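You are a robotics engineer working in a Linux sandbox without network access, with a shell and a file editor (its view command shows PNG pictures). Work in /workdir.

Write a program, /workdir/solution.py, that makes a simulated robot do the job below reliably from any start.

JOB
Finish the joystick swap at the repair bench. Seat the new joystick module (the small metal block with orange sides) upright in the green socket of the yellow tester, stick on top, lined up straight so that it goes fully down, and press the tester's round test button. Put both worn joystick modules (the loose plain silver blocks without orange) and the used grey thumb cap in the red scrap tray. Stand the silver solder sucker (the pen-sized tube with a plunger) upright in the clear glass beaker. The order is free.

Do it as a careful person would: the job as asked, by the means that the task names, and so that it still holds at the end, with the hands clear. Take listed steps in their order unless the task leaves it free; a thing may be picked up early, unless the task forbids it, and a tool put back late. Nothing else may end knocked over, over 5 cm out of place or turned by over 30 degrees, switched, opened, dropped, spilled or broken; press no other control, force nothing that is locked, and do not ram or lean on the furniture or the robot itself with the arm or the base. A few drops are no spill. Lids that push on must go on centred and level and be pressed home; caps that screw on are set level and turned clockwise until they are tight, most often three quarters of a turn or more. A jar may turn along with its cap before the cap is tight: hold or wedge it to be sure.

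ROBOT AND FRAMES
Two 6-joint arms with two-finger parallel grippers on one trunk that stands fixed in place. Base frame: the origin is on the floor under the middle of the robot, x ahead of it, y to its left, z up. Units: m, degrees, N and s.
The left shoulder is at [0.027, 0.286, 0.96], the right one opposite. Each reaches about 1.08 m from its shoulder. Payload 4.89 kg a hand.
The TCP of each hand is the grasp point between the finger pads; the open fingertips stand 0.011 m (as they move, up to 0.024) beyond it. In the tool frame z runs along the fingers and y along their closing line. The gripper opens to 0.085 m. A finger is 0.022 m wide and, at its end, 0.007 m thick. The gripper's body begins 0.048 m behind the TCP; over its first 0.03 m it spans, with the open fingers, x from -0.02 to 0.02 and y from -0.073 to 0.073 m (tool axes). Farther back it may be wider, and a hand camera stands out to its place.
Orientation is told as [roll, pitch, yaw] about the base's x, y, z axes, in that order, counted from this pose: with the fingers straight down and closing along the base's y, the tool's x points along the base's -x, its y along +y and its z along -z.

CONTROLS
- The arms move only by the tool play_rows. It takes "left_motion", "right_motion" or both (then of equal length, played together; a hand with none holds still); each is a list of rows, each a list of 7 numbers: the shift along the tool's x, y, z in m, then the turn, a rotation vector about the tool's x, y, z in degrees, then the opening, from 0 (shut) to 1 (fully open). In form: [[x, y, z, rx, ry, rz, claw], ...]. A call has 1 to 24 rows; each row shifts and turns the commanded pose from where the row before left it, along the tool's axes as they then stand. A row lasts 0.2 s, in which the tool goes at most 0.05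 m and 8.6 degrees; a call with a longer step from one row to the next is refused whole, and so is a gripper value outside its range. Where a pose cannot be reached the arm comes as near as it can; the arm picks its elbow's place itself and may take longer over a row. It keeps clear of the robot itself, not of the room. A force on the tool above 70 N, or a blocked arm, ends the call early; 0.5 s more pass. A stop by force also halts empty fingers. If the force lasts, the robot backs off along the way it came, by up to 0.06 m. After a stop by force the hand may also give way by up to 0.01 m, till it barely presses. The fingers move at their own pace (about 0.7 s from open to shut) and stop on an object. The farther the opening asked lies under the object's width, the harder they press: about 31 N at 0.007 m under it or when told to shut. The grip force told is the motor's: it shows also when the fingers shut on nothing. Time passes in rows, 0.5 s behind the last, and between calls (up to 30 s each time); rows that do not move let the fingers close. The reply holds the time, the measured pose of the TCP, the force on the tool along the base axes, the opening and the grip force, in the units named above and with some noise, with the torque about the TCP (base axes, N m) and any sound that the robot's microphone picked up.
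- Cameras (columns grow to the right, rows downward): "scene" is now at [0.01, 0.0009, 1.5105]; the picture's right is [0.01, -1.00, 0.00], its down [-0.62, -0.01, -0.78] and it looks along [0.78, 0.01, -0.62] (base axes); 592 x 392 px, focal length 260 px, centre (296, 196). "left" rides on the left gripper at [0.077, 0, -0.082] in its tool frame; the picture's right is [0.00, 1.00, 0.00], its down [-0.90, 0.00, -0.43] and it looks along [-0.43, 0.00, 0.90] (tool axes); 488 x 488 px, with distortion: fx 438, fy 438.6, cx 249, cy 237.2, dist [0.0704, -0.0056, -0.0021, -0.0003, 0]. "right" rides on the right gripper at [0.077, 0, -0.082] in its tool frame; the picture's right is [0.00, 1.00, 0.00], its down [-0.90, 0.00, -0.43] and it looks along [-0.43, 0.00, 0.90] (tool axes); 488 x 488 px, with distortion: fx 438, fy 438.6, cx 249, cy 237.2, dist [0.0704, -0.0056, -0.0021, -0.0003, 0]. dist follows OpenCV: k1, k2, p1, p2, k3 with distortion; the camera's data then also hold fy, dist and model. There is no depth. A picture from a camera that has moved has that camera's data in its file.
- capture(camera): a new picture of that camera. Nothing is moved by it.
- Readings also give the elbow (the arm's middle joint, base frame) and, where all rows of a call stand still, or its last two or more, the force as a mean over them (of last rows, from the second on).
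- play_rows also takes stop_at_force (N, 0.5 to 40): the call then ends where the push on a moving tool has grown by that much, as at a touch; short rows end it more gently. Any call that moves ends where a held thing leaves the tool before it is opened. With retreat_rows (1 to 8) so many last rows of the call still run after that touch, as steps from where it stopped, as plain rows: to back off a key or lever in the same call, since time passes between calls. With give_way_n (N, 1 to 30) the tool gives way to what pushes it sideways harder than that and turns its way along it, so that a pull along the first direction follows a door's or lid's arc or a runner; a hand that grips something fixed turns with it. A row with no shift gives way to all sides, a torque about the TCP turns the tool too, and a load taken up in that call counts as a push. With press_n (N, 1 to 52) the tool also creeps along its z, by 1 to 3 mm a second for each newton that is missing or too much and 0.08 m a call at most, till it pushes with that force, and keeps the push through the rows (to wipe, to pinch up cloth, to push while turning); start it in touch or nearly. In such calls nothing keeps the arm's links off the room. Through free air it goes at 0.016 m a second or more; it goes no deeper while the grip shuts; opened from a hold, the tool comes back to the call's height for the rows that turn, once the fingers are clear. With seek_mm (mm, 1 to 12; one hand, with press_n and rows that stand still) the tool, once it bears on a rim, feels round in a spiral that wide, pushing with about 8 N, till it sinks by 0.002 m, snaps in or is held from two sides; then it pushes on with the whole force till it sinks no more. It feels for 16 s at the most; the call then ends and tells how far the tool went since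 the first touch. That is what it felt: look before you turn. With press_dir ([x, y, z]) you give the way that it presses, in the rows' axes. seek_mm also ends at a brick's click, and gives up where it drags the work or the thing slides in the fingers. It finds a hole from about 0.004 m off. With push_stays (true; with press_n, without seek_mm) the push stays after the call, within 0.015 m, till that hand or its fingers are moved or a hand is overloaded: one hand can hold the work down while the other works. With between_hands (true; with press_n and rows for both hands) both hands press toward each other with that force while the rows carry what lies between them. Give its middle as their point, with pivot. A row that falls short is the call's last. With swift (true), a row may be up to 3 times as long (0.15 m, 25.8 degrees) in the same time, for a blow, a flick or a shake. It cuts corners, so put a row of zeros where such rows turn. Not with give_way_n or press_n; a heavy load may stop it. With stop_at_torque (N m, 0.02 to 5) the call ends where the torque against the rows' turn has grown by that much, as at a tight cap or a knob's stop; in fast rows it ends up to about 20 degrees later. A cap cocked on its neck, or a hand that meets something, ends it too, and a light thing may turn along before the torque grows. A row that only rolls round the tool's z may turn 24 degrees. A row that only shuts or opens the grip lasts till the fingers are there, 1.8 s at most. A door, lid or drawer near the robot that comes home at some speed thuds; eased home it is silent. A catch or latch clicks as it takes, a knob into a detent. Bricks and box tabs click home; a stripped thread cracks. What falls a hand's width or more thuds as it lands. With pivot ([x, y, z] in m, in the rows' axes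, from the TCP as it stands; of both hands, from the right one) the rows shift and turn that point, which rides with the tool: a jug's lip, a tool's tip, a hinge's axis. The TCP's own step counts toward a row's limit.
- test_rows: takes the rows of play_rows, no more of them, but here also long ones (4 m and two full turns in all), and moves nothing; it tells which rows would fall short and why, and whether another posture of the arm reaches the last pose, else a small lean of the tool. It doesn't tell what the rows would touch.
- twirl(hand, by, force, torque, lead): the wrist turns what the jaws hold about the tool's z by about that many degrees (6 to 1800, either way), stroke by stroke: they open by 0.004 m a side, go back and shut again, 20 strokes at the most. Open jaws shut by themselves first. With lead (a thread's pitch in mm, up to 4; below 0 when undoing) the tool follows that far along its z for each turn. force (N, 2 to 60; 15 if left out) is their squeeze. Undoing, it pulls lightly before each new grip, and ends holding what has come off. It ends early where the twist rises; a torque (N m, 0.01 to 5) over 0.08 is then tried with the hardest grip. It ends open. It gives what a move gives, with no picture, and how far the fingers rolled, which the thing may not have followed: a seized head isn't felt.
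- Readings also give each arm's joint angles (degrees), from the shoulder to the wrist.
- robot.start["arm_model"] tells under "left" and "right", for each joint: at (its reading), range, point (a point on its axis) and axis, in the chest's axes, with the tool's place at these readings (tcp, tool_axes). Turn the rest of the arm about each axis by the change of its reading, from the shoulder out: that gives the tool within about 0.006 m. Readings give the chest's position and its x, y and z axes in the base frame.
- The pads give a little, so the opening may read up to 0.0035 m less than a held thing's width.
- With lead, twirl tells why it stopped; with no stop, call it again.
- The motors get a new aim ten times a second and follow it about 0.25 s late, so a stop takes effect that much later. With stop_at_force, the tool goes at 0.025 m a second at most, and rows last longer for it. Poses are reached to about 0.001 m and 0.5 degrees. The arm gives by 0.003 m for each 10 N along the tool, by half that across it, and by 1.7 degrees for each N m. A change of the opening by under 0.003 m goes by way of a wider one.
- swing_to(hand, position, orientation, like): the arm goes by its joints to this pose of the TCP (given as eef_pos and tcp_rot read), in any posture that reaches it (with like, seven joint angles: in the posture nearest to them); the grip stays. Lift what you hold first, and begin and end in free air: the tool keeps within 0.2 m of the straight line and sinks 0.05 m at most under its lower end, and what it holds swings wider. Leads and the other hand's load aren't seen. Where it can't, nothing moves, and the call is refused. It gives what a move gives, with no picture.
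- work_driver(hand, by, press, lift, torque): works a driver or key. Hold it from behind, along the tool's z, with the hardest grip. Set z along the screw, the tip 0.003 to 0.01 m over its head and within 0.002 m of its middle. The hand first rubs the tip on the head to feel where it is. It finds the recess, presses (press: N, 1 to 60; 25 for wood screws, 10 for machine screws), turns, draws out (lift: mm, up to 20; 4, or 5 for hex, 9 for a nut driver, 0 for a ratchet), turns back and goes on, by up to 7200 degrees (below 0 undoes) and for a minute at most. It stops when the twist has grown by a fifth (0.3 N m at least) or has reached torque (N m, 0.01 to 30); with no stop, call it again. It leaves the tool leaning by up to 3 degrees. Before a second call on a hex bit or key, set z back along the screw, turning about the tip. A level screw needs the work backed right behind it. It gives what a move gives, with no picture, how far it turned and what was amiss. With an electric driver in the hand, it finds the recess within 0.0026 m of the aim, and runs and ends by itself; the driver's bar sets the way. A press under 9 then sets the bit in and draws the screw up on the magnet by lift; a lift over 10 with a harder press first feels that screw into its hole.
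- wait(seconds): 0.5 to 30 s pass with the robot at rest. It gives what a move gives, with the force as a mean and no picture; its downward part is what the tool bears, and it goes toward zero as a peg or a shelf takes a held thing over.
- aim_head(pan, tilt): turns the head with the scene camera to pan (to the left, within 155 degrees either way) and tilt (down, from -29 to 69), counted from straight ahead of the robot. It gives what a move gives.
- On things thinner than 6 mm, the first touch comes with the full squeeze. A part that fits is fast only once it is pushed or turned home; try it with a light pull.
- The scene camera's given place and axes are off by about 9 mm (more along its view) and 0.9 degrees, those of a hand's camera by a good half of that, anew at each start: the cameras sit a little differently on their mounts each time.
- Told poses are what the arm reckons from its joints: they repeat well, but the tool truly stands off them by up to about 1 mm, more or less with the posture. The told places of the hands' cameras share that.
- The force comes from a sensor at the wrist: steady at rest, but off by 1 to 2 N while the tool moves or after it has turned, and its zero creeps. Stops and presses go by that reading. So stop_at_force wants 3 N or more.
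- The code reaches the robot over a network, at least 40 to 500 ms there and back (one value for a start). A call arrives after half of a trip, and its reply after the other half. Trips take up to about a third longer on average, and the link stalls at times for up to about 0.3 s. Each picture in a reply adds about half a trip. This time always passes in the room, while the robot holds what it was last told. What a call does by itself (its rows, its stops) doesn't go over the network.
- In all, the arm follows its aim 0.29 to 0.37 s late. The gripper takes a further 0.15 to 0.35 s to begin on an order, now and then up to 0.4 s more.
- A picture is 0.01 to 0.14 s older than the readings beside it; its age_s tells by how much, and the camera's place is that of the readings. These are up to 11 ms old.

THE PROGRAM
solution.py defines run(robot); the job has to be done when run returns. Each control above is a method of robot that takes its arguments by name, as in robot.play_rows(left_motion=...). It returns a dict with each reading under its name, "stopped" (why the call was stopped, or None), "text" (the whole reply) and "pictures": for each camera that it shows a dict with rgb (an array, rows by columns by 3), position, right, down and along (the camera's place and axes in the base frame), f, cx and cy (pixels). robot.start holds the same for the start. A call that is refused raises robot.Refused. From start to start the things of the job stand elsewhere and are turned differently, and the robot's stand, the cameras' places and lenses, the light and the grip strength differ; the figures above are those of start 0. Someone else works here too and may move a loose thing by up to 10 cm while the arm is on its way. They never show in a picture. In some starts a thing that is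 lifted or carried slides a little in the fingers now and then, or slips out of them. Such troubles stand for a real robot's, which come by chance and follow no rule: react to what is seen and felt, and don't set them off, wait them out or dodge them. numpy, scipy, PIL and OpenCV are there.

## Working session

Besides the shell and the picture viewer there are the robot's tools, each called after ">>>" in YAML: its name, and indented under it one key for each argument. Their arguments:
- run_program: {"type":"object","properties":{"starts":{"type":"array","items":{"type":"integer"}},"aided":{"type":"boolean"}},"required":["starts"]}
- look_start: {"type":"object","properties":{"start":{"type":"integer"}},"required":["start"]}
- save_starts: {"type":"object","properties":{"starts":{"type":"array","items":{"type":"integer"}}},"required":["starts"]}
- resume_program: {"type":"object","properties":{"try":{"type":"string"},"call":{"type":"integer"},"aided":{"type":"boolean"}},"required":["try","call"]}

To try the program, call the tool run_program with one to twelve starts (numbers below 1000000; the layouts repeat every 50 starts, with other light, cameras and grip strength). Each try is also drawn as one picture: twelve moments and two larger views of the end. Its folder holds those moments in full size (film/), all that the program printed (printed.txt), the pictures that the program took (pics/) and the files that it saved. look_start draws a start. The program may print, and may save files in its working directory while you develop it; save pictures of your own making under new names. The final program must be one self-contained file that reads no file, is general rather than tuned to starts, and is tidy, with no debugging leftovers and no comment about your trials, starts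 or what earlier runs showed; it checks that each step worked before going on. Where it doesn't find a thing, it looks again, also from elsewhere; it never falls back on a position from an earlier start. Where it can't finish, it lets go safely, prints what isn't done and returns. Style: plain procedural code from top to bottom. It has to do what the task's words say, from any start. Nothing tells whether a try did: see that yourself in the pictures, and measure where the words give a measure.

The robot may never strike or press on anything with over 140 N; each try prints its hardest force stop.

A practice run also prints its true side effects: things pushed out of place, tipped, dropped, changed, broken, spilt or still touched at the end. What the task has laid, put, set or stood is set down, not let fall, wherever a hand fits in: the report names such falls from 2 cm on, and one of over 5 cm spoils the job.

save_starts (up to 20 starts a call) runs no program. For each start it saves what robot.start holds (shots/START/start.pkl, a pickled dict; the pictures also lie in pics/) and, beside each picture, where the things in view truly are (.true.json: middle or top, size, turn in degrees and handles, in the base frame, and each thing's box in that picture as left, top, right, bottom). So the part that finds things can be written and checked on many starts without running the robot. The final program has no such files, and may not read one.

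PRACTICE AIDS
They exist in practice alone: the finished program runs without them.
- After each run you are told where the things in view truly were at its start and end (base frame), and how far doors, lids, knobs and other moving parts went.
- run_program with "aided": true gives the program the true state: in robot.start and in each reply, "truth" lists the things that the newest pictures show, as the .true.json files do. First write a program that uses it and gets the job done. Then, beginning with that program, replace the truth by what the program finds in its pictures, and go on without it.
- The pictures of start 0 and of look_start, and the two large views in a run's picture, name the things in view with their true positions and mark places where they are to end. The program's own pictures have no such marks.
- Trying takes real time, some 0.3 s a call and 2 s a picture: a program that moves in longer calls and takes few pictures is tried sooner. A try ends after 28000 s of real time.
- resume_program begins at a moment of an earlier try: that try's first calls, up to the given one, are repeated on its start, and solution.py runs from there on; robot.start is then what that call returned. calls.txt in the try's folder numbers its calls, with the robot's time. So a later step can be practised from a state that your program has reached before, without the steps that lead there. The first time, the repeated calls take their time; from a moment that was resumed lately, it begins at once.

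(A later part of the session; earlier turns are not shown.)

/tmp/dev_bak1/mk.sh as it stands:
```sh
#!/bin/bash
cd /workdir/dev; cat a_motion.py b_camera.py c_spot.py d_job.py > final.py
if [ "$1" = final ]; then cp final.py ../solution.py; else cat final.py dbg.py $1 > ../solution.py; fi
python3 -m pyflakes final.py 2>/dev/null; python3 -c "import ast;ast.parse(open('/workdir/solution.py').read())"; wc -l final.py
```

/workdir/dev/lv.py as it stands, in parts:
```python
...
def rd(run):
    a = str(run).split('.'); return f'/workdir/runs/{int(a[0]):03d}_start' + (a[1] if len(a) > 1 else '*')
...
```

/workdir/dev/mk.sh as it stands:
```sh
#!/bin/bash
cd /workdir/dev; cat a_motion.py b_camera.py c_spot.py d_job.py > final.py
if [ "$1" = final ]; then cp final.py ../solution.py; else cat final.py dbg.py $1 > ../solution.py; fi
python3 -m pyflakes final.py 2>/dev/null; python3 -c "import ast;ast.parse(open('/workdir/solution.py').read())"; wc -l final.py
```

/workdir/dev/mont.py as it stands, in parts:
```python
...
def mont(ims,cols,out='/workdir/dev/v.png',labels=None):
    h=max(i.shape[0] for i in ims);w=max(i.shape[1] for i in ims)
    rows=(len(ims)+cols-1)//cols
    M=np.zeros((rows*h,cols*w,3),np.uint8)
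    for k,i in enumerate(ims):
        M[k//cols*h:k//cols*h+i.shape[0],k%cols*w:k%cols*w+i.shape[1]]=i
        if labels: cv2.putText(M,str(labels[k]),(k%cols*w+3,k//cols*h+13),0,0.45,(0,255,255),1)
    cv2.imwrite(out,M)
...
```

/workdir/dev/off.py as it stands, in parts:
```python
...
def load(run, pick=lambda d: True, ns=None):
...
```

>>> resume_program:
  try: "024_start51"
  call: 195
  aided: true

```text
start 51: the program crashed; ended at 546 s after 89 calls; force stops 0; side effects: none; picture: runs/029_start51/film.png
truly, at the start (base frame, m): new joystick module middle [0.607, 0.051, 0.861], turned -96.0 degrees; tester socket top [0.52, 0.158, 0.878], turned -90.0 degrees; drift tester test button middle [0.498, 0.098, 0.88], slid to -0.0 (shut 0.0, open 0.002); worn joystick module middle [0.862, -0.149, 0.866], turned -114.0 degrees; scrap tray top [0.571, -0.144, 0.852], turned -15.0 degrees; worn joystick module middle [0.668, -0.082, 0.857], turned -90.0 degrees; used thumb cap middle [0.444, 0.168, 0.859], turned -163.0 degrees; solder sucker middle [0.808, -0.183, 0.865], turned -82.0 degrees; water beaker middle [0.396, -0.017, 0.897], turned -150.0 degrees; stick drift tester middle [0.52, 0.12, 0.867], turned -90.0 degrees; tweezers middle [0.691, 0.132, 0.853], turned -90.0 degrees; tweezers leg middle [0.696, 0.13, 0.853], turned to -0.0 degrees (shut 0.0, open 4.0); pry tool middle [0.716, 0.145, 0.852], turned -94.0 degrees; scrap tray middle [0.571, -0.144, 0.867], turned -15.0 degrees; solder sucker plunger middle [0.698, -0.199, 0.865], slid to -0.0 (shut 0.0, open 0.036)
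truly, at the end (base frame, m): new joystick module middle [0.52, 0.158, 0.889], turned -91.0 degrees; tester socket top [0.52, 0.158, 0.878], turned -90.0 degrees; drift tester test button middle [0.498, 0.098, 0.88], slid to -0.0 (shut 0.0, open 0.002); scrap tray top [0.571, -0.144, 0.852], turned -15.0 degrees; solder sucker middle [0.401, -0.016, 0.921], turned 68.0 degrees; water beaker middle [0.395, -0.012, 0.897], turned -135.0 degrees; solder sucker plunger middle [0.454, -0.024, 1.02], slid to -0.0 (shut 0.0, open 0.036); stick drift tester middle [0.52, 0.12, 0.867], turned -90.0 degrees; scrap tray middle [0.571, -0.144, 0.867], turned -15.0 degrees; tweezers middle [0.691, 0.132, 0.853], turned -90.0 degrees; tweezers leg middle [0.696, 0.13, 0.853], turned to -0.0 degrees (shut 0.0, open 4.0); pry tool middle [0.716, 0.145, 0.852], turned -94.0 degrees; controller front shell middle [0.789, -0.012, 0.871], turned -90.0 degrees; joystick carton middle [0.786, -0.137, 0.866], turned -92.0 degrees; controller chassis middle [0.833, 0.0, 0.928], turned -90.0 degrees; controller main board middle [0.878, -0.015, 0.924], turned -90.0 degrees
truly, parts that move: drift tester test button slides from 0 (shut) to 2 (open) mm: -0 at the start, -0 to -0 on the way, -0 at the end; tweezers leg turns from 0 (shut) to 4 (open) degrees: -0 at the start, -0 to -0 on the way, -0 at the end; solder sucker plunger slides from 0 (shut) to 36 (open) mm: -0 at the start, -0 to -0 on the way, -0 at the end; solder sucker release button slides from 0 (shut) to 2 (open) mm: -0 at the start, -0 to -0 on the way, -0 at the end
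(0, 0) droop -0.1 False held [0.9 0. ] preload 0.8 -> tip [27. -5.] rim [-19.   7.] lean 28.1
(0, 0) droop 4.6 False held [-0.2 -0.2] preload 0.5 -> tip [-25. -10.] rim [16.  7.] lean 26.7
(0, 0.001) droop 8.2 False held [0.1 0.4] preload -0.5 -> tip [-27.   3.] rim [17.  2.] lean 26.7
(0.7, 0) droop 7.3 False held [ 0.2 -0. ] preload 0.1 -> tip [-8. 27.] rim [16.  5.] lean 20.4
(-0.7, 0) droop 18.5 False held [-1.3 -0.3] preload 0.1 -> tip [ 5. -5.] rim [ 5. -5.] lean 0.0
(1.2, 0) droop 5.6 True held [ 1.  -0.3] preload 0.2 -> tip [28. -6.] rim [-19.   6.] lean 28.5
(-1.2, 0) droop 5.1 False held [-1.5 -0.2] preload 0.8 -> tip [-28.  -2.] rim [20. -1.] lean 28.4
Traceback (most recent call last):
  File "solution.py", line 1173, in run
    move(arm, pinned(pose_at(c - 0.07 * d, yaw, np.degrees(np.arctan2(-dl[2], dl[0])) - 6), [0, 0, -0.0165]), step=0.01)
    ~~~~^^^^^^^^^^^^^^^^^^^^^^^^^^^^^^^^^^^^^^^^^^^^^^^^^^^^^^^^^^^^^^^^^^^^^^^^^^^^^^^^^^^^^^^^^^^^^^^^^^^^^^^^^^^^^^^^
  File "solution.py", line 183, in move
    raise Trouble(stopped)
<run_path>.Trouble: stopped in row 5 (right hand): the arm was blocked (hand on something outside); the commanded pose is now the measured one
```

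```bash
cd /workdir/dev; cat > /tmp/lean.py <<'EOF'
import glob,pickle,numpy as np
rows=[]
for d in sorted(glob.glob('/workdir/runs/01[346]_*')+glob.glob('/workdir/runs/02[04]_*')):
    fs=sorted(glob.glob(d+'/v*.pkl'))
    if not fs: continue
    t={x['name']:x for x in pickle.load(open(fs[-1],'rb'))['truth'] or []}
    if not all(k in t for k in('solder sucker','solder sucker plunger','water beaker')): continue
    v=np.subtract(t['solder sucker plunger']['centre'],t['solder sucker']['centre'])
    rows.append((round((np.degrees(np.arctan2(v[1],v[0]))-t['water beaker']['yaw'])%360),round(float(np.degrees(np.arctan2(np.hypot(*v[:2]),v[2]))),1),d.split('start')[1]))
print(sorted(rows))
EOF
python3 /tmp/lean.py
```

```text
[(14, 28.3, '31'), (16, 28.6, '30'), (25, 28.5, '35'), (25, 28.9, '43'), (25, 29.0, '45'), (30, 28.9, '47'), (31, 28.6, '39'), (32, 28.7, '38'), (35, 28.2, '20'), (46, 28.2, '84'), (58, 28.7, '48'), (66, 28.3, '76'), (68, 28.2, '26'), (76, 28.4, '13'), (80, 28.4, '37'), (85, 28.5, '17'), (90, 29.0, '60'), (102, 28.4, '12'), (122, 28.7, '46'), (130, 28.3, '7'), (133, 28.5, '99'), (150, 10.0, '16'), (151, 28.8, '16'), (152, 29.3, '82'), (180, 29.9, '40'), (196, 29.6, '86'), (209, 29.1, '44'), (233, 28.4, '24'), (233, 28.5, '83'), (235, 28.7, '41'), (242, 28.8, '69'), (243, 29.1, '14'), (248, 28.4, '73'), (249, 28.6, '42'), (271, 29.3, '59'), (277, 28.3, '22'), (304, 28.4, '29'), (309, 28.4, '18'), (312, 28.8, '21'), (322, 28.4, '51'), (331, 29.0, '27'), (333, 28.7, '5'), (335, 28.7, '25'), (352, 28.2, '15'), (356, 28.5, '28'), (356, 28.5, '61')]
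```

```bash
cd /workdir/dev; ./mk.sh final; cmp final.py ../solution.py; grep -nE 'truth|open\(|pickle|debug|trial|TODO|start [0-9]' ../solution.py; grep -n 'print(' ../solution.py; grep -nE '^\s*#' ../solution.py
```

```text
1139 final.py
1107:            print("Trouble:", trouble)
1125:        print("Not done: the whole job, since the tester, the tray and the beaker could not all be made out.")
1139:    print("Not done: " + "; ".join(undone) + "." if undone else "The job is done.")
14:# The hand, in m and degrees.
20:# The things. The tester's frame lies on its panel, a module's on its top plate with x toward
21:# the click switch, and the sucker's in the middle of its body with x toward the nozzle.
41:# ---------------------------------------------------------------- geometry
42:# A pose is [x, y, z, roll, pitch, yaw] in the base frame, in m and degrees.
123:# ---------------------------------------------------------------- motion
244:# ---------------------------------------------------------------- cameras
370:# ---------------------------------------------------------------- finding things
371:# Each spot function searches a square around a place on the bench in one view.
372:# It returns finds, each with a pose and a score that is 1 where the find is barely credible.
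639:# ---------------------------------------------------------------- looking round
750:    # A small thing that has fallen may not look like itself, but it is new where it lies.
810:# ---------------------------------------------------------------- handling
913:# ---------------------------------------------------------------- the steps of the job
967:        # Module and socket are measured in one picture, so the camera's errors cancel.
1070:    # The other hand watches how the sucker hangs, and whether the beaker is still under it.
```

>>> run_program:
  starts: [100,102,103,104,105,106,107,108,112,113,114,126]

```text
start 100: the program ran to its end; ended at 446 s after 205 calls; force stops 0; side effects: none; picture: runs/030_start100/film.png
truly, at the start (base frame, m): new joystick module middle [0.496, 0.07, 0.861], turned 137.0 degrees; tester socket top [0.57, 0.158, 0.878], turned -90.0 degrees; drift tester test button middle [0.548, 0.098, 0.88], slid to -0.0 (shut 0.0, open 0.002); worn joystick module middle [0.912, -0.149, 0.866], turned -114.0 degrees; scrap tray top [0.5, -0.095, 0.852], turned 85.0 degrees; worn joystick module middle [0.718, -0.082, 0.857], turned -90.0 degrees; used thumb cap middle [0.64, -0.065, 0.859], turned 18.0 degrees; solder sucker middle [0.858, -0.183, 0.865], turned -82.0 degrees; water beaker middle [0.428, -0.209, 0.897], turned -10.0 degrees; stick drift tester middle [0.57, 0.12, 0.867], turned -90.0 degrees; scrap tray middle [0.5, -0.095, 0.867], turned 85.0 degrees; tweezers middle [0.741, 0.132, 0.853], turned -90.0 degrees; tweezers leg middle [0.746, 0.13, 0.853], turned to -0.0 degrees (shut 0.0, open 4.0); pry tool middle [0.766, 0.145, 0.852], turned -94.0 degrees; solder sucker plunger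 middle [0.748, -0.199, 0.865], slid to -0.0 (shut 0.0, open 0.036); solder sucker release button middle [0.803, -0.191, 0.876], slid to -0.0 (shut 0.0, open 0.002)
truly, at the end (base frame, m): tester socket top [0.57, 0.158, 0.878], turned -90.0 degrees; worn joystick module middle [0.504, -0.068, 0.863], turned -95.0 degrees; scrap tray top [0.5, -0.095, 0.852], turned 85.0 degrees; worn joystick module middle [0.502, -0.096, 0.859], turned -6.0 degrees; used thumb cap middle [0.498, -0.122, 0.861], turned 86.0 degrees; solder sucker middle [0.422, -0.208, 0.921], turned -121.0 degrees; water beaker middle [0.428, -0.209, 0.897], turned -10.0 degrees; solder sucker plunger middle [0.375, -0.18, 1.019], slid to -0.0 (shut 0.0, open 0.036); solder sucker release button middle [0.408, -0.199, 0.975], slid to -0.0 (shut 0.0, open 0.002)
truly, parts that move: drift tester test button slides from 0 (shut) to 2 (open) mm: -0 at the start, -0 to 1.4 on the way, -0 at the end; tweezers leg turns from 0 (shut) to 4 (open) degrees: -0 at the start, -0 to -0 on the way, -0 at the end; solder sucker plunger slides from 0 (shut) to 36 (open) mm: -0 at the start, -0 to -0 on the way, -0 at the end; solder sucker release button slides from 0 (shut) to 2 (open) mm: -0 at the start, -0 to -0 on the way, -0 at the end; long jaw clamp screw turns from 0 (shut) to 720 (open) degrees: 1.3 at the start, 1.3 to 1.3 on the way, 1.3 at the end; long holder jaw slides from 0 (shut) to 8 (open) mm: 0 at the start, 0 to 0 on the way, 0 at the end; forceps arm turns from 0 (shut) to 32 (open) degrees: 0 at the start, 0 to 0 on the way, 0 at the end; short jaw clamp screw turns from 0 (shut) to 63 (open) degrees: 1.5 at the start, 1.5 to 1.5 on the way, 1.5 at the end
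The job is done.

start 102: the program ran to its end; ended at 410 s after 204 calls; force stops 0; side effects: none; picture: runs/030_start102/film.png
truly, at the start (base frame, m): new joystick module middle [0.372, 0.021, 0.861], turned -43.0 degrees; tester socket top [0.52, 0.158, 0.878], turned -90.0 degrees; drift tester test button middle [0.498, 0.098, 0.88], slid to -0.0 (shut 0.0, open 0.002); worn joystick module middle [0.862, -0.149, 0.866], turned -114.0 degrees; scrap tray top [0.622, -0.177, 0.852], turned 161.0 degrees; worn joystick module middle [0.668, -0.082, 0.857], turned -90.0 degrees; used thumb cap middle [0.378, 0.189, 0.859], turned 152.0 degrees; solder sucker middle [0.808, -0.183, 0.865], turned -82.0 degrees; water beaker middle [0.455, -0.167, 0.897], turned -99.0 degrees; scrap tray middle [0.622, -0.177, 0.867], turned 161.0 degrees; solder sucker plunger middle [0.698, -0.199, 0.865], slid to -0.0 (shut 0.0, open 0.036); stick drift tester middle [0.52, 0.12, 0.867], turned -90.0 degrees; solder sucker release button middle [0.753, -0.191, 0.876], slid to -0.0 (shut 0.0, open 0.002)
truly, at the end (base frame, m): new joystick module middle [0.52, 0.158, 0.889], turned -89.0 degrees; tester socket top [0.52, 0.158, 0.878], turned -90.0 degrees; worn joystick module middle [0.598, -0.169, 0.863], turned 162.0 degrees; scrap tray top [0.622, -0.177, 0.852], turned 161.0 degrees; worn joystick module middle [0.623, -0.177, 0.859], turned 162.0 degrees; used thumb cap middle [0.648, -0.186, 0.861], turned 89.0 degrees; solder sucker middle [0.45, -0.162, 0.922], turned -110.0 degrees; water beaker middle [0.455, -0.167, 0.897], turned -99.0 degrees; solder sucker plunger middle [0.404, -0.136, 1.02], slid to -0.0 (shut 0.0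, open 0.036); solder sucker release button middle [0.437, -0.152, 0.976], slid to -0.0 (shut 0.0, open 0.002); board brush middle [0.645, 0.6, 0.867], turned -10.0 degrees
truly, parts that move: drift tester test button slides from 0 (shut) to 2 (open) mm: -0 at the start, -0 to 1.4 on the way, -0 at the end; solder sucker plunger slides from 0 (shut) to 36 (open) mm: -0 at the start, -0 to -0 on the way, -0 at the end; solder sucker release button slides from 0 (shut) to 2 (open) mm: -0 at the start, -0 to -0 on the way, -0 at the end; tweezers leg turns from 0 (shut) to 4 (open) degrees: -0 at the start, -0 to -0 on the way, -0 at the end; holder cradle turns from 0 (shut) to 40 (open) degrees: -0 at the start, -0 to -0 on the way, -0 at the end; long jaw clamp screw turns from 0 (shut) to 720 (open) degrees: 1.3 at the start, 1.3 to 1.3 on the way, 1.3 at the end; long holder jaw slides from 0 (shut) to 8 (open) mm: 0 at the start, 0 to 0 on the way, 0 at the end; forceps arm turns from 0 (shut) to 32 (open) degrees: 0 at the start, 0 to 0 on the way, 0 at the end
The job is done.

start 103: the program ran to its end; ended at 427 s after 206 calls; force stops 0; side effects: none; picture: runs/030_start103/film.png
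truly, at the start (base frame, m): new joystick module middle [0.31, -0.011, 0.861], turned -37.0 degrees; tester socket top [0.47, 0.108, 0.878], turned -90.0 degrees; drift tester test button middle [0.448, 0.048, 0.88], slid to -0.0 (shut 0.0, open 0.002); worn joystick module middle [0.812, -0.199, 0.866], turned -114.0 degrees; scrap tray top [0.519, -0.174, 0.852], turned 161.0 degrees; worn joystick module middle [0.618, -0.132, 0.857], turned -90.0 degrees; used thumb cap middle [0.345, 0.138, 0.859], turned -102.0 degrees; solder sucker middle [0.758, -0.233, 0.865], turned -82.0 degrees; water beaker middle [0.352, -0.104, 0.897], turned 32.0 degrees; scrap tray middle [0.519, -0.174, 0.867], turned 161.0 degrees; solder sucker plunger middle [0.648, -0.249, 0.865], slid to -0.0 (shut 0.0, open 0.036); stick drift tester middle [0.47, 0.07, 0.867], turned -90.0 degrees; solder sucker release button middle [0.703, -0.241, 0.876], slid to -0.0 (shut 0.0, open 0.002); joystick carton middle [0.736, -0.187, 0.866], turned -92.0 degrees; tweezers middle [0.641, 0.082, 0.853], turned -90.0 degrees; ring forceps middle [0.761, -0.262, 0.857], turned -90.0 degrees
truly, at the end (base frame, m): tester socket top [0.47, 0.108, 0.878], turned -90.0 degrees; drift tester test button middle [0.448, 0.048, 0.88], slid to -0.0 (shut 0.0, open 0.002); worn joystick module middle [0.494, -0.163, 0.863], turned 160.0 degrees; scrap tray top [0.519, -0.174, 0.852], turned 160.0 degrees; worn joystick module middle [0.519, -0.173, 0.859], turned -109.0 degrees; used thumb cap middle [0.544, -0.183, 0.861], turned -166.0 degrees; solder sucker middle [0.347, -0.101, 0.922], turned -103.0 degrees; water beaker middle [0.353, -0.104, 0.897], turned 32.0 degrees; board brush middle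 [0.595, 0.55, 0.867], turned -10.0 degrees
truly, parts that move: drift tester test button slides from 0 (shut) to 2 (open) mm: -0 at the start, -0 to 1.4 on the way, -0 at the end; solder sucker plunger slides from 0 (shut) to 36 (open) mm: -0 at the start, -0 to -0 on the way, -0 at the end; solder sucker release button slides from 0 (shut) to 2 (open) mm: -0 at the start, -0 to -0 on the way, -0 at the end; tweezers leg turns from 0 (shut) to 4 (open) degrees: -0 at the start, -0 to -0 on the way, -0 at the end; long jaw clamp screw turns from 0 (shut) to 720 (open) degrees: 1.3 at the start, 1.3 to 1.3 on the way, 1.3 at the end; long holder jaw slides from 0 (shut) to 8 (open) mm: 0 at the start, 0 to 0 on the way, 0 at the end; forceps arm turns from 0 (shut) to 32 (open) degrees: 0 at the start, 0 to 0 on the way, 0 at the end; holder cradle turns from 0 (shut) to 40 (open) degrees: -0 at the start, -0 to -0 on the way, -0 at the end
The job is done.

start 104: the program ran to its end; ended at 455 s after 245 calls; force stops 0; side effects: none; picture: runs/030_start104/film.png
truly, at the start (base frame, m): new joystick module middle [0.518, 0.013, 0.861], turned 171.0 degrees; tester socket top [0.52, 0.158, 0.878], turned -90.0 degrees; drift tester test button middle [0.498, 0.098, 0.88], slid to -0.0 (shut 0.0, open 0.002); worn joystick module middle [0.862, -0.149, 0.866], turned -114.0 degrees; scrap tray top [0.583, -0.218, 0.852], turned 20.0 degrees; worn joystick module middle [0.668, -0.082, 0.857], turned -90.0 degrees; used thumb cap middle [0.434, -0.016, 0.859], turned -18.0 degrees; solder sucker middle [0.808, -0.183, 0.865], turned -82.0 degrees; water beaker middle [0.452, -0.225, 0.897], turned 166.0 degrees; stick drift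 tester middle [0.52, 0.12, 0.867], turned -90.0 degrees; scrap tray middle [0.583, -0.218, 0.867], turned 20.0 degrees; tweezers middle [0.691, 0.132, 0.853], turned -90.0 degrees; tweezers leg middle [0.696, 0.13, 0.853], turned to -0.0 degrees (shut 0.0, open 4.0); solder sucker plunger middle [0.698, -0.199, 0.865], slid to -0.0 (shut 0.0, open 0.036); pry tool middle [0.716, 0.145, 0.852], turned -94.0 degrees; solder sucker release button middle [0.753, -0.191, 0.876], slid to -0.0 (shut 0.0, open 0.002)
truly, at the end (base frame, m): new joystick module middle [0.52, 0.158, 0.889], turned -91.0 degrees; tester socket top [0.52, 0.158, 0.878], turned -90.0 degrees; drift tester test button middle [0.498, 0.098, 0.88], slid to -0.0 (shut 0.0, open 0.002); worn joystick module middle [0.609, -0.21, 0.863], turned -161.0 degrees; scrap tray top [0.583, -0.218, 0.852], turned 20.0 degrees; worn joystick module middle [0.584, -0.218, 0.859], turned -71.0 degrees; used thumb cap middle [0.557, -0.227, 0.861], turned -29.0 degrees; solder sucker middle [0.445, -0.217, 0.922], turned -117.0 degrees; water beaker middle [0.452, -0.224, 0.897], turned 166.0 degrees; solder sucker plunger middle [0.402, -0.187, 1.02], slid to -0.0 (shut 0.0, open 0.036); solder sucker release button middle [0.433, -0.206, 0.976], slid to -0.0 (shut 0.0, open 0.002); board brush middle [0.645, 0.6, 0.867], turned -10.0 degrees
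truly, parts that move: drift tester test button slides from 0 (shut) to 2 (open) mm: -0 at the start, -0 to 1.4 on the way, -0 at the end; tweezers leg turns from 0 (shut) to 4 (open) degrees: -0 at the start, -0 to -0 on the way, -0 at the end; solder sucker plunger slides from 0 (shut) to 36 (open) mm: -0 at the start, -0 to -0 on the way, -0 at the end; solder sucker release button slides from 0 (shut) to 2 (open) mm: -0 at the start, -0 to -0 on the way, -0 at the end; holder cradle turns from 0 (shut) to 40 (open) degrees: -0 at the start, -0 to -0 on the way, -0 at the end; long jaw clamp screw turns from 0 (shut) to 720 (open) degrees: 1.3 at the start, 1.3 to 1.3 on the way, 1.3 at the end; long holder jaw slides from 0 (shut) to 8 (open) mm: 0 at the start, 0 to 0 on the way, 0 at the end; forceps arm turns from 0 (shut) to 32 (open) degrees: 0 at the start, 0 to 0 on the way, 0 at the end
The job is done.

start 105: the program ran to its end; ended at 557 s after 246 calls; force stops 0; side effects: none; picture: runs/030_start105/film.png
truly, at the start (base frame, m): new joystick module middle [0.427, -0.056, 0.861], turned -92.0 degrees; tester socket top [0.47, 0.158, 0.878], turned -90.0 degrees; drift tester test button middle [0.448, 0.098, 0.88], slid to -0.0 (shut 0.0, open 0.002); worn joystick module middle [0.812, -0.149, 0.866], turned -114.0 degrees; scrap tray top [0.563, -0.21, 0.852], turned 0.0 degrees; worn joystick module middle [0.618, -0.082, 0.857], turned -90.0 degrees; used thumb cap middle [0.37, -0.02, 0.859], turned 170.0 degrees; solder sucker middle [0.758, -0.183, 0.865], turned -82.0 degrees; water beaker middle [0.532, -0.036, 0.897], turned -177.0 degrees; stick drift tester middle [0.47, 0.12, 0.867], turned -90.0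 degrees; scrap tray middle [0.563, -0.21, 0.867], turned 0.0 degrees; solder sucker plunger middle [0.648, -0.199, 0.865], slid to -0.0 (shut 0.0, open 0.036); tweezers middle [0.641, 0.132, 0.853], turned -90.0 degrees; solder sucker release button middle [0.703, -0.191, 0.876], slid to -0.0 (shut 0.0, open 0.002); tweezers leg middle [0.646, 0.13, 0.853], turned to -0.0 degrees (shut 0.0, open 4.0); pry tool middle [0.666, 0.145, 0.852], turned -94.0 degrees
truly, at the end (base frame, m): new joystick module middle [0.471, 0.158, 0.889], turned -90.0 degrees; tester socket top [0.47, 0.158, 0.878], turned -90.0 degrees; drift tester test button middle [0.448, 0.098, 0.88], slid to -0.0 (shut 0.0, open 0.002); worn joystick module middle [0.592, -0.21, 0.863], turned 180.0 degrees; scrap tray top [0.563, -0.21, 0.852], turned 0.0 degrees; worn joystick module middle [0.563, -0.211, 0.859], turned -90.0 degrees; used thumb cap middle [0.536, -0.21, 0.861], turned 144.0 degrees; solder sucker middle [0.523, -0.032, 0.921], turned -104.0 degrees; water beaker middle [0.532, -0.036, 0.897], turned -177.0 degrees; board brush middle [0.595, 0.6, 0.867], turned -10.0 degrees
truly, parts that move: drift tester test button slides from 0 (shut) to 2 (open) mm: -0 at the start, -0 to 1.3 on the way, -0 at the end; solder sucker plunger slides from 0 (shut) to 36 (open) mm: -0 at the start, -0 to -0 on the way, -0 at the end; solder sucker release button slides from 0 (shut) to 2 (open) mm: -0 at the start, -0 to -0 on the way, -0 at the end; tweezers leg turns from 0 (shut) to 4 (open) degrees: -0 at the start, -0 to -0 on the way, -0 at the end; long jaw clamp screw turns from 0 (shut) to 720 (open) degrees: 1.3 at the start, 1.3 to 1.3 on the way, 1.3 at the end; holder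 cradle turns from 0 (shut) to 40 (open) degrees: -0 at the start, -0 to -0 on the way, -0 at the end; long holder jaw slides from 0 (shut) to 8 (open) mm: 0 at the start, 0 to 0 on the way, 0 at the end; short jaw clamp screw turns from 0 (shut) to 63 (open) degrees: 1.5 at the start, 1.5 to 1.6 on the way, 1.6 at the end
Trouble: the solder sucker left the fingers
The job is done.

start 106: the program ran to its end; ended at 562 s after 252 calls; force stops 0; side effects: none; picture: runs/030_start106/film.png
truly, at the start (base frame, m): new joystick module middle [0.634, 0.082, 0.861], turned -8.0 degrees; tester socket top [0.52, 0.208, 0.878], turned -90.0 degrees; drift tester test button middle [0.498, 0.148, 0.88], slid to -0.0 (shut 0.0, open 0.002); worn joystick module middle [0.862, -0.099, 0.866], turned -114.0 degrees; scrap tray top [0.561, -0.01, 0.852], turned 146.0 degrees; worn joystick module middle [0.668, -0.032, 0.857], turned -90.0 degrees; used thumb cap middle [0.419, 0.09, 0.859], turned 88.0 degrees; solder sucker middle [0.808, -0.133, 0.865], turned -82.0 degrees; water beaker middle [0.377, -0.157, 0.897], turned -22.0 degrees; solder sucker plunger middle [0.698, -0.149, 0.865], slid to -0.0 (shut 0.0, open 0.036); scrap tray middle [0.561, -0.01, 0.867], turned 146.0 degrees; solder sucker release button middle [0.753, -0.141, 0.876], slid to -0.0 (shut 0.0, open 0.002); stick drift tester middle [0.52, 0.17, 0.867], turned -90.0 degrees; joystick carton middle [0.786, -0.087, 0.866], turned -92.0 degrees; ring forceps middle [0.811, -0.162, 0.857], turned -90.0 degrees; forceps arm middle [0.799, -0.181, 0.857], turned to 0.0 degrees (shut 0.0, open 32.0)
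truly, at the end (base frame, m): tester socket top [0.52, 0.208, 0.878], turned -90.0 degrees; scrap tray top [0.561, -0.01, 0.852], turned 146.0 degrees; used thumb cap middle [0.584, -0.024, 0.861], turned 8.0 degrees; solder sucker middle [0.37, -0.155, 0.92], turned -112.0 degrees; water beaker middle [0.377, -0.157, 0.897], turned -22.0 degrees; solder sucker plunger middle [0.319, -0.132, 1.017], slid to -0.0 (shut 0.0, open 0.036); solder sucker release button middle [0.354, -0.147, 0.974], slid to -0.0 (shut 0.0, open 0.002)
truly, parts that move: drift tester test button slides from 0 (shut) to 2 (open) mm: -0 at the start, -0 to 1.4 on the way, -0 at the end; solder sucker plunger slides from 0 (shut) to 36 (open) mm: -0 at the start, -0 to -0 on the way, -0 at the end; solder sucker release button slides from 0 (shut) to 2 (open) mm: -0 at the start, -0 to -0 on the way, -0 at the end; forceps arm turns from 0 (shut) to 32 (open) degrees: 0 at the start, 0 to 0 on the way, -0 at the end; tweezers leg turns from 0 (shut) to 4 (open) degrees: -0 at the start, -0 to -0 on the way, -0 at the end; holder cradle turns from 0 (shut) to 40 (open) degrees: -0 at the start, -0 to -0 on the way, -0 at the end; long holder jaw slides from 0 (shut) to 8 (open) mm: 0 at the start, 0 to 0 on the way, 0 at the end; long jaw clamp screw turns from 0 (shut) to 720 (open) degrees: 1.3 at the start, 1.3 to 1.3 on the way, 1.3 at the end
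Trouble: the held module and the socket cannot be made out
Trouble: the module does not sit right in the socket
The job is done.

start 107: the program ran to its end; ended at 413 s after 229 calls; force stops 0; side effects: none; picture: runs/030_start107/film.png
truly, at the start (base frame, m): new joystick module middle [0.502, -0.015, 0.861], turned -36.0 degrees; tester socket top [0.47, 0.208, 0.878], turned -90.0 degrees; drift tester test button middle [0.448, 0.148, 0.88], slid to -0.0 (shut 0.0, open 0.002); worn joystick module middle [0.812, -0.099, 0.866], turned -114.0 degrees; scrap tray top [0.578, -0.141, 0.852], turned 76.0 degrees; worn joystick module middle [0.618, -0.032, 0.857], turned -90.0 degrees; used thumb cap middle [0.401, 0.265, 0.859], turned -27.0 degrees; solder sucker middle [0.758, -0.133, 0.865], turned -82.0 degrees; water beaker middle [0.347, -0.061, 0.897], turned 37.0 degrees; scrap tray middle [0.578, -0.141, 0.867], turned 76.0 degrees; solder sucker plunger middle [0.648, -0.149, 0.865], slid to -0.0 (shut 0.0, open 0.036); solder sucker release button middle [0.703, -0.141, 0.876], slid to -0.0 (shut 0.0, open 0.002); forceps arm middle [0.749, -0.181, 0.857], turned to 0.0 degrees (shut 0.0, open 32.0); ring forceps middle [0.761, -0.162, 0.857], turned -90.0 degrees; stick drift tester middle [0.47, 0.17, 0.867], turned -90.0 degrees; joystick carton middle [0.736, -0.087, 0.866], turned -92.0 degrees
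truly, at the end (base frame, m): new joystick module middle [0.47, 0.208, 0.889], turned -90.0 degrees; tester socket top [0.47, 0.208, 0.878], turned -90.0 degrees; drift tester test button middle [0.448, 0.148, 0.88], slid to -0.0 (shut 0.0, open 0.002); worn joystick module middle [0.585, -0.116, 0.863], turned -105.0 degrees; scrap tray top [0.578, -0.141, 0.852], turned 76.0 degrees; worn joystick module middle [0.579, -0.142, 0.859], turned -105.0 degrees; used thumb cap middle [0.572, -0.167, 0.861], turned 44.0 degrees; solder sucker middle [0.341, -0.057, 0.922], turned -98.0 degrees; water beaker middle [0.347, -0.061, 0.897], turned 37.0 degrees; board brush middle [0.595, 0.65, 0.867], turned -10.0 degrees
truly, parts that move: drift tester test button slides from 0 (shut) to 2 (open) mm: -0 at the start, -0 to 1.4 on the way, -0 at the end; solder sucker plunger slides from 0 (shut) to 36 (open) mm: -0 at the start, -0 to -0 on the way, -0 at the end; solder sucker release button slides from 0 (shut) to 2 (open) mm: -0 at the start, -0 to -0 on the way, -0 at the end; forceps arm turns from 0 (shut) to 32 (open) degrees: 0 at the start, 0 to 0 on the way, 0 at the end; tweezers leg turns from 0 (shut) to 4 (open) degrees: -0 at the start, -0 to -0 on the way, -0 at the end; long jaw clamp screw turns from 0 (shut) to 720 (open) degrees: 1.3 at the start, 1.3 to 1.3 on the way, 1.3 at the end; holder cradle turns from 0 (shut) to 40 (open) degrees: -0 at the start, -0 to -0 on the way, -0 at the end; short jaw clamp screw turns from 0 (shut) to 63 (open) degrees: 1.5 at the start, 1.5 to 1.5 on the way, 1.5 at the end
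Trouble: the fingers did not get hold of the thumb cap
Trouble: nothing new lies in the tray
The job is done.

start 108: the program ran to its end; ended at 465 s after 242 calls; force stops 0; side effects: none; picture: runs/030_start108/film.png
truly, at the start (base frame, m): new joystick module middle [0.476, 0.005, 0.861], turned -179.0 degrees; tester socket top [0.47, 0.158, 0.878], turned -90.0 degrees; drift tester test button middle [0.448, 0.098, 0.88], slid to -0.0 (shut 0.0, open 0.002); worn joystick module middle [0.812, -0.149, 0.866], turned -114.0 degrees; scrap tray top [0.461, -0.21, 0.852], turned -87.0 degrees; worn joystick module middle [0.618, -0.082, 0.857], turned -90.0 degrees; used thumb cap middle [0.507, -0.051, 0.859], turned 120.0 degrees; solder sucker middle [0.758, -0.183, 0.865], turned -82.0 degrees; water beaker middle [0.359, -0.107, 0.897], turned -2.0 degrees; stick drift tester middle [0.47, 0.12, 0.867], turned -90.0 degrees; scrap tray middle [0.461, -0.21, 0.867], turned -87.0 degrees; solder sucker plunger middle [0.648, -0.199, 0.865], slid to -0.0 (shut 0.0, open 0.036); tweezers middle [0.641, 0.132, 0.853], turned -90.0 degrees; solder sucker release button middle [0.703, -0.191, 0.876], slid to -0.0 (shut 0.0, open 0.002); tweezers leg middle [0.646, 0.13, 0.853], turned to -0.0 degrees (shut 0.0, open 4.0); pry tool middle [0.666, 0.145, 0.852], turned -94.0 degrees
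truly, at the end (base frame, m): new joystick module middle [0.47, 0.158, 0.889], turned -91.0 degrees; tester socket top [0.47, 0.158, 0.878], turned -90.0 degrees; worn joystick module middle [0.461, -0.183, 0.863], turned -87.0 degrees; scrap tray top [0.461, -0.21, 0.852], turned -87.0 degrees; worn joystick module middle [0.462, -0.21, 0.859], turned 3.0 degrees; used thumb cap middle [0.463, -0.236, 0.861], turned 154.0 degrees; solder sucker middle [0.352, -0.109, 0.921], turned -117.0 degrees; water beaker middle [0.36, -0.107, 0.897], turned -2.0 degrees; board brush middle [0.595, 0.6, 0.867], turned -10.0 degrees
truly, parts that move: drift tester test button slides from 0 (shut) to 2 (open) mm: -0 at the start, -0 to 1.4 on the way, -0 at the end; solder sucker plunger slides from 0 (shut) to 36 (open) mm: -0 at the start, -0 to -0 on the way, -0 at the end; solder sucker release button slides from 0 (shut) to 2 (open) mm: -0 at the start, -0 to -0 on the way, -0 at the end; tweezers leg turns from 0 (shut) to 4 (open) degrees: -0 at the start, -0 to -0 on the way, -0 at the end; long jaw clamp screw turns from 0 (shut) to 720 (open) degrees: 1.3 at the start, 1.3 to 1.3 on the way, 1.3 at the end; holder cradle turns from 0 (shut) to 40 (open) degrees: -0 at the start, -0 to -0 on the way, -0 at the end; long holder jaw slides from 0 (shut) to 8 (open) mm: 0 at the start, 0 to 0 on the way, 0 at the end; forceps arm turns from 0 (shut) to 32 (open) degrees: 0 at the start, 0 to 0 on the way, 0 at the end
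Trouble: the new module left the fingers
Trouble: the module does not sit right in the socket
The job is done.

start 112: the program ran to its end; ended at 410 s after 217 calls; force stops 0; side effects: none; picture: runs/030_start112/film.png
truly, at the start (base frame, m): new joystick module middle [0.486, -0.075, 0.861], turned 49.0 degrees; tester socket top [0.57, 0.158, 0.878], turned -90.0 degrees; drift tester test button middle [0.548, 0.098, 0.88], slid to -0.0 (shut 0.0, open 0.002); worn joystick module middle [0.912, -0.149, 0.866], turned -114.0 degrees; scrap tray top [0.584, -0.079, 0.852], turned -104.0 degrees; worn joystick module middle [0.718, -0.082, 0.857], turned -90.0 degrees; used thumb cap middle [0.436, 0.024, 0.859], turned 60.0 degrees; solder sucker middle [0.858, -0.183, 0.865], turned -82.0 degrees; water beaker middle [0.486, -0.221, 0.897], turned 42.0 degrees; stick drift tester middle [0.57, 0.12, 0.867], turned -90.0 degrees; scrap tray middle [0.584, -0.079, 0.867], turned -104.0 degrees
truly, at the end (base frame, m): new joystick module middle [0.569, 0.158, 0.889], turned -91.0 degrees; tester socket top [0.57, 0.158, 0.878], turned -90.0 degrees; worn joystick module middle [0.591, -0.053, 0.863], turned -103.0 degrees; scrap tray top [0.584, -0.079, 0.852], turned -104.0 degrees; used thumb cap middle [0.578, -0.107, 0.861], turned 106.0 degrees; solder sucker middle [0.482, -0.215, 0.921], turned -124.0 degrees; water beaker middle [0.486, -0.222, 0.897], turned 42.0 degrees; solder sucker plunger middle [0.44, -0.183, 1.02], slid to -0.0 (shut 0.0, open 0.036); solder sucker release button middle [0.47, -0.205, 0.976], slid to -0.0 (shut 0.0, open 0.002)
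truly, parts that move: drift tester test button slides from 0 (shut) to 2 (open) mm: -0 at the start, -0 to 1.4 on the way, -0 at the end; tweezers leg turns from 0 (shut) to 4 (open) degrees: -0 at the start, -0 to -0 on the way, -0 at the end; holder cradle turns from 0 (shut) to 40 (open) degrees: -0 at the start, -0 to -0 on the way, -0 at the end; long jaw clamp screw turns from 0 (shut) to 720 (open) degrees: 1.3 at the start, 1.3 to 1.3 on the way, 1.3 at the end; solder sucker plunger slides from 0 (shut) to 36 (open) mm: -0 at the start, -0 to -0 on the way, -0 at the end; solder sucker release button slides from 0 (shut) to 2 (open) mm: -0 at the start, -0 to -0 on the way, -0 at the end; forceps arm turns from 0 (shut) to 32 (open) degrees: 0 at the start, 0 to 0 on the way, 0 at the end; short jaw clamp screw turns from 0 (shut) to 63 (open) degrees: 1.5 at the start, 1.5 to 1.5 on the way, 1.5 at the end
The job is done.

start 113: the program ran to its end; ended at 484 s after 220 calls; force stops 0; side effects: none; picture: runs/030_start113/film.png
truly, at the start (base frame, m): new joystick module middle [0.625, -0.081, 0.861], turned 152.0 degrees; tester socket top [0.52, 0.108, 0.878], turned -90.0 degrees; drift tester test button middle [0.498, 0.048, 0.88], slid to -0.0 (shut 0.0, open 0.002); worn joystick module middle [0.862, -0.199, 0.866], turned -114.0 degrees; scrap tray top [0.418, -0.274, 0.852], turned -1.0 degrees; worn joystick module middle [0.668, -0.132, 0.857], turned -90.0 degrees; used thumb cap middle [0.386, 0.055, 0.859], turned 48.0 degrees; solder sucker middle [0.808, -0.233, 0.865], turned -82.0 degrees; water beaker middle [0.449, -0.121, 0.897], turned 82.0 degrees; scrap tray middle [0.418, -0.274, 0.867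], turned -1.0 degrees; stick drift tester middle [0.52, 0.07, 0.867], turned -90.0 degrees; solder sucker plunger middle [0.698, -0.249, 0.865], slid to -0.0 (shut 0.0, open 0.036)
truly, at the end (base frame, m): new joystick module middle [0.519, 0.107, 0.889], turned -89.0 degrees; tester socket top [0.518, 0.107, 0.878], turned -89.0 degrees; worn joystick module middle [0.393, -0.274, 0.863], turned 180.0 degrees; scrap tray top [0.418, -0.274, 0.852], turned -1.0 degrees; worn joystick module middle [0.419, -0.273, 0.859], turned -91.0 degrees; used thumb cap middle [0.443, -0.274, 0.861], turned 1.0 degrees; solder sucker middle [0.443, -0.116, 0.922], turned -112.0 degrees; water beaker middle [0.449, -0.121, 0.897], turned 82.0 degrees; scrap tray middle [0.418, -0.274, 0.867], turned -1.0 degrees; board brush middle [0.645, 0.55, 0.867], turned -10.0 degrees
truly, parts that move: drift tester test button slides from 0 (shut) to 2 (open) mm: -0 at the start, -0 to 1.4 on the way, -0 at the end; solder sucker plunger slides from 0 (shut) to 36 (open) mm: -0 at the start, -0 to -0 on the way, -0 at the end; tweezers leg turns from 0 (shut) to 4 (open) degrees: -0 at the start, -0 to -0 on the way, -0 at the end; long jaw clamp screw turns from 0 (shut) to 720 (open) degrees: 1.3 at the start, 1.3 to 1.3 on the way, 1.3 at the end; long holder jaw slides from 0 (shut) to 8 (open) mm: 0 at the start, 0 to 0 on the way, 0 at the end; solder sucker release button slides from 0 (shut) to 2 (open) mm: -0 at the start, -0 to -0 on the way, -0 at the end; holder cradle turns from 0 (shut) to 40 (open) degrees: -0 at the start, -0 to -0 on the way, -0 at the end; forceps arm turns from 0 (shut) to 32 (open) degrees: 0 at the start, 0 to 0 on the way, 0 at the end
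The job is done.

start 114: the program ran to its end; ended at 401 s after 212 calls; force stops 0; side effects: none; picture: runs/030_start114/film.png
truly, at the start (base frame, m): new joystick module middle [0.432, 0.0, 0.861], turned -88.0 degrees; tester socket top [0.52, 0.158, 0.878], turned -90.0 degrees; drift tester test button middle [0.498, 0.098, 0.88], slid to -0.0 (shut 0.0, open 0.002); worn joystick module middle [0.862, -0.149, 0.866], turned -114.0 degrees; scrap tray top [0.568, -0.163, 0.852], turned 119.0 degrees; worn joystick module middle [0.668, -0.082, 0.857], turned -90.0 degrees; used thumb cap middle [0.37, 0.052, 0.859], turned 155.0 degrees; solder sucker middle [0.808, -0.183, 0.865], turned -82.0 degrees; water beaker middle [0.561, -0.013, 0.897], turned -107.0 degrees; scrap tray middle [0.568, -0.163, 0.867], turned 119.0 degrees; stick drift tester middle [0.52, 0.12, 0.867], turned -90.0 degrees; solder sucker plunger middle [0.698, -0.199, 0.865], slid to -0.0 (shut 0.0, open 0.036); solder sucker release button middle [0.753, -0.191, 0.876], slid to -0.0 (shut 0.0, open 0.002); forceps arm middle [0.799, -0.231, 0.857], turned to 0.0 degrees (shut 0.0, open 32.0); ring forceps middle [0.811, -0.212, 0.857], turned -90.0 degrees; joystick carton middle [0.786, -0.137, 0.866], turned -92.0 degrees
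truly, at the end (base frame, m): new joystick module middle [0.52, 0.158, 0.889], turned -90.0 degrees; tester socket top [0.52, 0.158, 0.878], turned -90.0 degrees; drift tester test button middle [0.498, 0.098, 0.88], slid to -0.0 (shut 0.0, open 0.002); worn joystick module middle [0.557, -0.137, 0.863], turned 118.0 degrees; scrap tray top [0.568, -0.163, 0.852], turned 119.0 degrees; worn joystick module middle [0.569, -0.162, 0.859], turned 27.0 degrees; used thumb cap middle [0.582, -0.187, 0.861], turned 48.0 degrees; solder sucker middle [0.555, -0.009, 0.921], turned -128.0 degrees; water beaker middle [0.561, -0.013, 0.897], turned -107.0 degrees; board brush middle [0.645, 0.6, 0.867], turned -10.0 degrees
truly, parts that move: drift tester test button slides from 0 (shut) to 2 (open) mm: -0 at the start, -0 to 1.3 on the way, -0 at the end; solder sucker plunger slides from 0 (shut) to 36 (open) mm: -0 at the start, -0 to -0 on the way, -0 at the end; solder sucker release button slides from 0 (shut) to 2 (open) mm: -0 at the start, -0 to -0 on the way, -0 at the end; forceps arm turns from 0 (shut) to 32 (open) degrees: 0 at the start, 0 to 0 on the way, -0 at the end; tweezers leg turns from 0 (shut) to 4 (open) degrees: -0 at the start, -0 to -0 on the way, -0 at the end; holder cradle turns from 0 (shut) to 40 (open) degrees: -0 at the start, -0 to -0 on the way, -0 at the end; long jaw clamp screw turns from 0 (shut) to 720 (open) degrees: 1.3 at the start, 1.3 to 1.3 on the way, 1.3 at the end; long holder jaw slides from 0 (shut) to 8 (open) mm: 0 at the start, 0 to 0 on the way, 0 at the end
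The job is done.

start 126: the program ran to its end; ended at 390 s after 204 calls; force stops 0; side effects: none; picture: runs/030_start126/film.png
truly, at the start (base frame, m): new joystick module middle [0.555, 0.101, 0.861], turned 29.0 degrees; tester socket top [0.47, 0.108, 0.878], turned -90.0 degrees; drift tester test button middle [0.448, 0.048, 0.88], slid to -0.0 (shut 0.0, open 0.002); worn joystick module middle [0.812, -0.199, 0.866], turned -114.0 degrees; scrap tray top [0.528, -0.226, 0.852], turned 173.0 degrees; worn joystick module middle [0.618, -0.132, 0.857], turned -90.0 degrees; used thumb cap middle [0.382, -0.12, 0.859], turned -167.0 degrees; solder sucker middle [0.758, -0.233, 0.865], turned -82.0 degrees; water beaker middle [0.337, -0.262, 0.897], turned 80.0 degrees; stick drift tester middle [0.47, 0.07, 0.867], turned -90.0 degrees; tweezers middle [0.641, 0.082, 0.853], turned -90.0 degrees; tweezers leg middle [0.646, 0.08, 0.853], turned to -0.0 degrees (shut 0.0, open 4.0); pry tool middle [0.666, 0.095, 0.852], turned -94.0 degrees; controller chassis middle [0.783, -0.05, 0.928], turned -90.0 degrees; controller front shell middle [0.739, -0.062, 0.871], turned -90.0 degrees; scrap tray middle [0.528, -0.226, 0.867], turned 173.0 degrees
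truly, at the end (base frame, m): new joystick module middle [0.47, 0.108, 0.889], turned -90.0 degrees; tester socket top [0.47, 0.108, 0.878], turned -90.0 degrees; drift tester test button middle [0.448, 0.048, 0.88], slid to -0.0 (shut 0.0, open 0.002); worn joystick module middle [0.5, -0.222, 0.863], turned 173.0 degrees; scrap tray top [0.528, -0.226, 0.852], turned 174.0 degrees; worn joystick module middle [0.528, -0.227, 0.859], turned -97.0 degrees; used thumb cap middle [0.556, -0.229, 0.861], turned 156.0 degrees; solder sucker middle [0.332, -0.255, 0.922], turned -116.0 degrees; water beaker middle [0.337, -0.262, 0.897], turned 80.0 degrees; solder sucker plunger middle [0.286, -0.228, 1.02], slid to -0.0 (shut 0.0, open 0.036); solder sucker release button middle [0.318, -0.246, 0.976], slid to -0.0 (shut 0.0, open 0.002); board brush middle [0.595, 0.55, 0.867], turned -10.0 degrees
truly, parts that move: drift tester test button slides from 0 (shut) to 2 (open) mm: -0 at the start, -0 to 1.3 on the way, -0 at the end; tweezers leg turns from 0 (shut) to 4 (open) degrees: -0 at the start, -0 to -0 on the way, -0 at the end; long jaw clamp screw turns from 0 (shut) to 720 (open) degrees: 1.3 at the start, 1.3 to 1.3 on the way, 1.3 at the end; long holder jaw slides from 0 (shut) to 8 (open) mm: 0 at the start, 0 to 0 on the way, 0 at the end; solder sucker plunger slides from 0 (shut) to 36 (open) mm: -0 at the start, -0 to -0 on the way, -0 at the end; solder sucker release button slides from 0 (shut) to 2 (open) mm: -0 at the start, -0 to -0 on the way, -0 at the end; holder cradle turns from 0 (shut) to 40 (open) degrees: -0 at the start, -0 to -0 on the way, -0 at the end; short jaw clamp screw turns from 0 (shut) to 63 (open) degrees: 1.5 at the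 start, 1.5 to 1.5 on the way, 1.5 at the end
The job is done.
```

```bash
cd /workdir/dev; ls ../runs/030_start106 ../runs/030_start106/pics | head -20; cat mont.py; f=$(ls ../runs/030_start106/pics/*.json | tail -1); cat $f; cat ../runs/030_start106/printed.txt
```

```text
../runs/030_start106:
calls.txt
film
film.png
pics
printed.txt
solution.py

../runs/030_start106/pics:
000_left.json
000_left.png
000_right.json
000_right.png
000_scene.json
000_scene.png
003_left.json
003_left.png
006_left.json
006_left.png
009_left.json
import sys,cv2,numpy as np,pickle
def load(f):
    if f.endswith('.pkl'):
        p=pickle.load(open(f,'rb'))['pictures']; return np.ascontiguousarray(list(p.values())[0]['rgb'][...,::-1])
    return cv2.imread(f)
def mont(ims,cols,out='/workdir/dev/v.png',labels=None):
    h=max(i.shape[0] for i in ims);w=max(i.shape[1] for i in ims)
    rows=(len(ims)+cols-1)//cols
    M=np.zeros((rows*h,cols*w,3),np.uint8)
    for k,i in enumerate(ims):
        M[k//cols*h:k//cols*h+i.shape[0],k%cols*w:k%cols*w+i.shape[1]]=i
        if labels: cv2.putText(M,str(labels[k]),(k%cols*w+3,k//cols*h+13),0,0.45,(0,255,255),1)
    cv2.imwrite(out,M)
if __name__=='__main__':
    cols=int(sys.argv[1]);sc=float(sys.argv[2]);fs=sys.argv[3:]
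    mont([cv2.resize(load(f),None,fx=sc,fy=sc,interpolation=cv2.INTER_CUBIC if sc>1 else cv2.INTER_AREA) for f in fs],cols,labels=[f.split('/')[-1] if 'runs' not in f else f.split('/')[1]+'/'+f.split('/')[-1] for f in fs])
{"position": [0.4683, 0.0818, 1.2256], "right": [0.9353, -0.3538, -0.0044], "down": [-0.2442, -0.6545, 0.7156], "along": [-0.2561, -0.6682, -0.6985], "f": 438.0, "cx": 249.0, "cy": 237.2, "fy": 438.6, "dist": [0.0704, -0.0056, -0.0021, -0.0003, 0], "model": "radial", "age_s": 0.022}Trouble: the held module and the socket cannot be made out
Trouble: the module does not sit right in the socket
The job is done.
```

```bash
cd /workdir/dev; cat > chk.py <<'EOF'
# chk.py RUN.START:sx,sy[:tx,ty] ...  close views of socket and tray from a try's own pictures
import sys,glob,json,cv2,numpy as np
from mont import mont
from lv import rd
def pics(run):
    for f in sorted(glob.glob(rd(run)+'/pics/*.json')):
        if 'scene' in f or 'true' in f: continue
        yield f[:-5]+'.png',json.load(open(f))
def loc(c,p):
    return np.array([c['right'],c['down'],c['along']])@(np.array(p)-c['position'])
def crop(f,c,p,half,size=220):
    l=loc(c,p);u=(c['cx']+c['f']*l[0]/l[2],c['cy']+c['f']*l[1]/l[2]);n=int(2*half*c['f']/l[2])
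    return cv2.resize(cv2.getRectSubPix(cv2.imread(f),(n,n),u),(size,size),interpolation=cv2.INTER_CUBIC)
if __name__=='__main__':
    ims=[];lab=[]
    for a in sys.argv[1:]:
        run,*ps=a.split(':');P=list(pics(run))
        for k,p in enumerate(ps):
            if not p: continue
            p=[*map(float,p.split(',')),(0.885,0.86)[k]]
            S=[(f,c) for f,c in P if np.hypot(*loc(c,p)[:2])<0.02 and loc(c,p)[2]<(0.24,0.34)[k]]
            for f,c in S[(-2,-1)[k]:]: ims.append(crop(f,c,p,(0.028,0.07)[k]));lab.append(run+' '+f.split('/')[-1][:3])
    mont(ims,6,labels=lab)
EOF
python3 chk.py 30.100:0.57,0.158 30.103:0.47,0.108 30.102:0.52,0.158 30.106:0.52,0.208:0.561,-0.01 30.112::0.584,-0.079; cp v.png v1.png
python3 - <<'EOF'
from chk import *
p=[0.52,0.208,0.89]
S=[(f,c) for f,c in pics('30.106') if np.linalg.norm(loc(c,p))<0.24]
mont([cv2.imread(f)[120:420,100:400] for f,c in S],4,labels=[f.split('/')[-1] for f,c in S])
EOF
```

```text
(no output)
```

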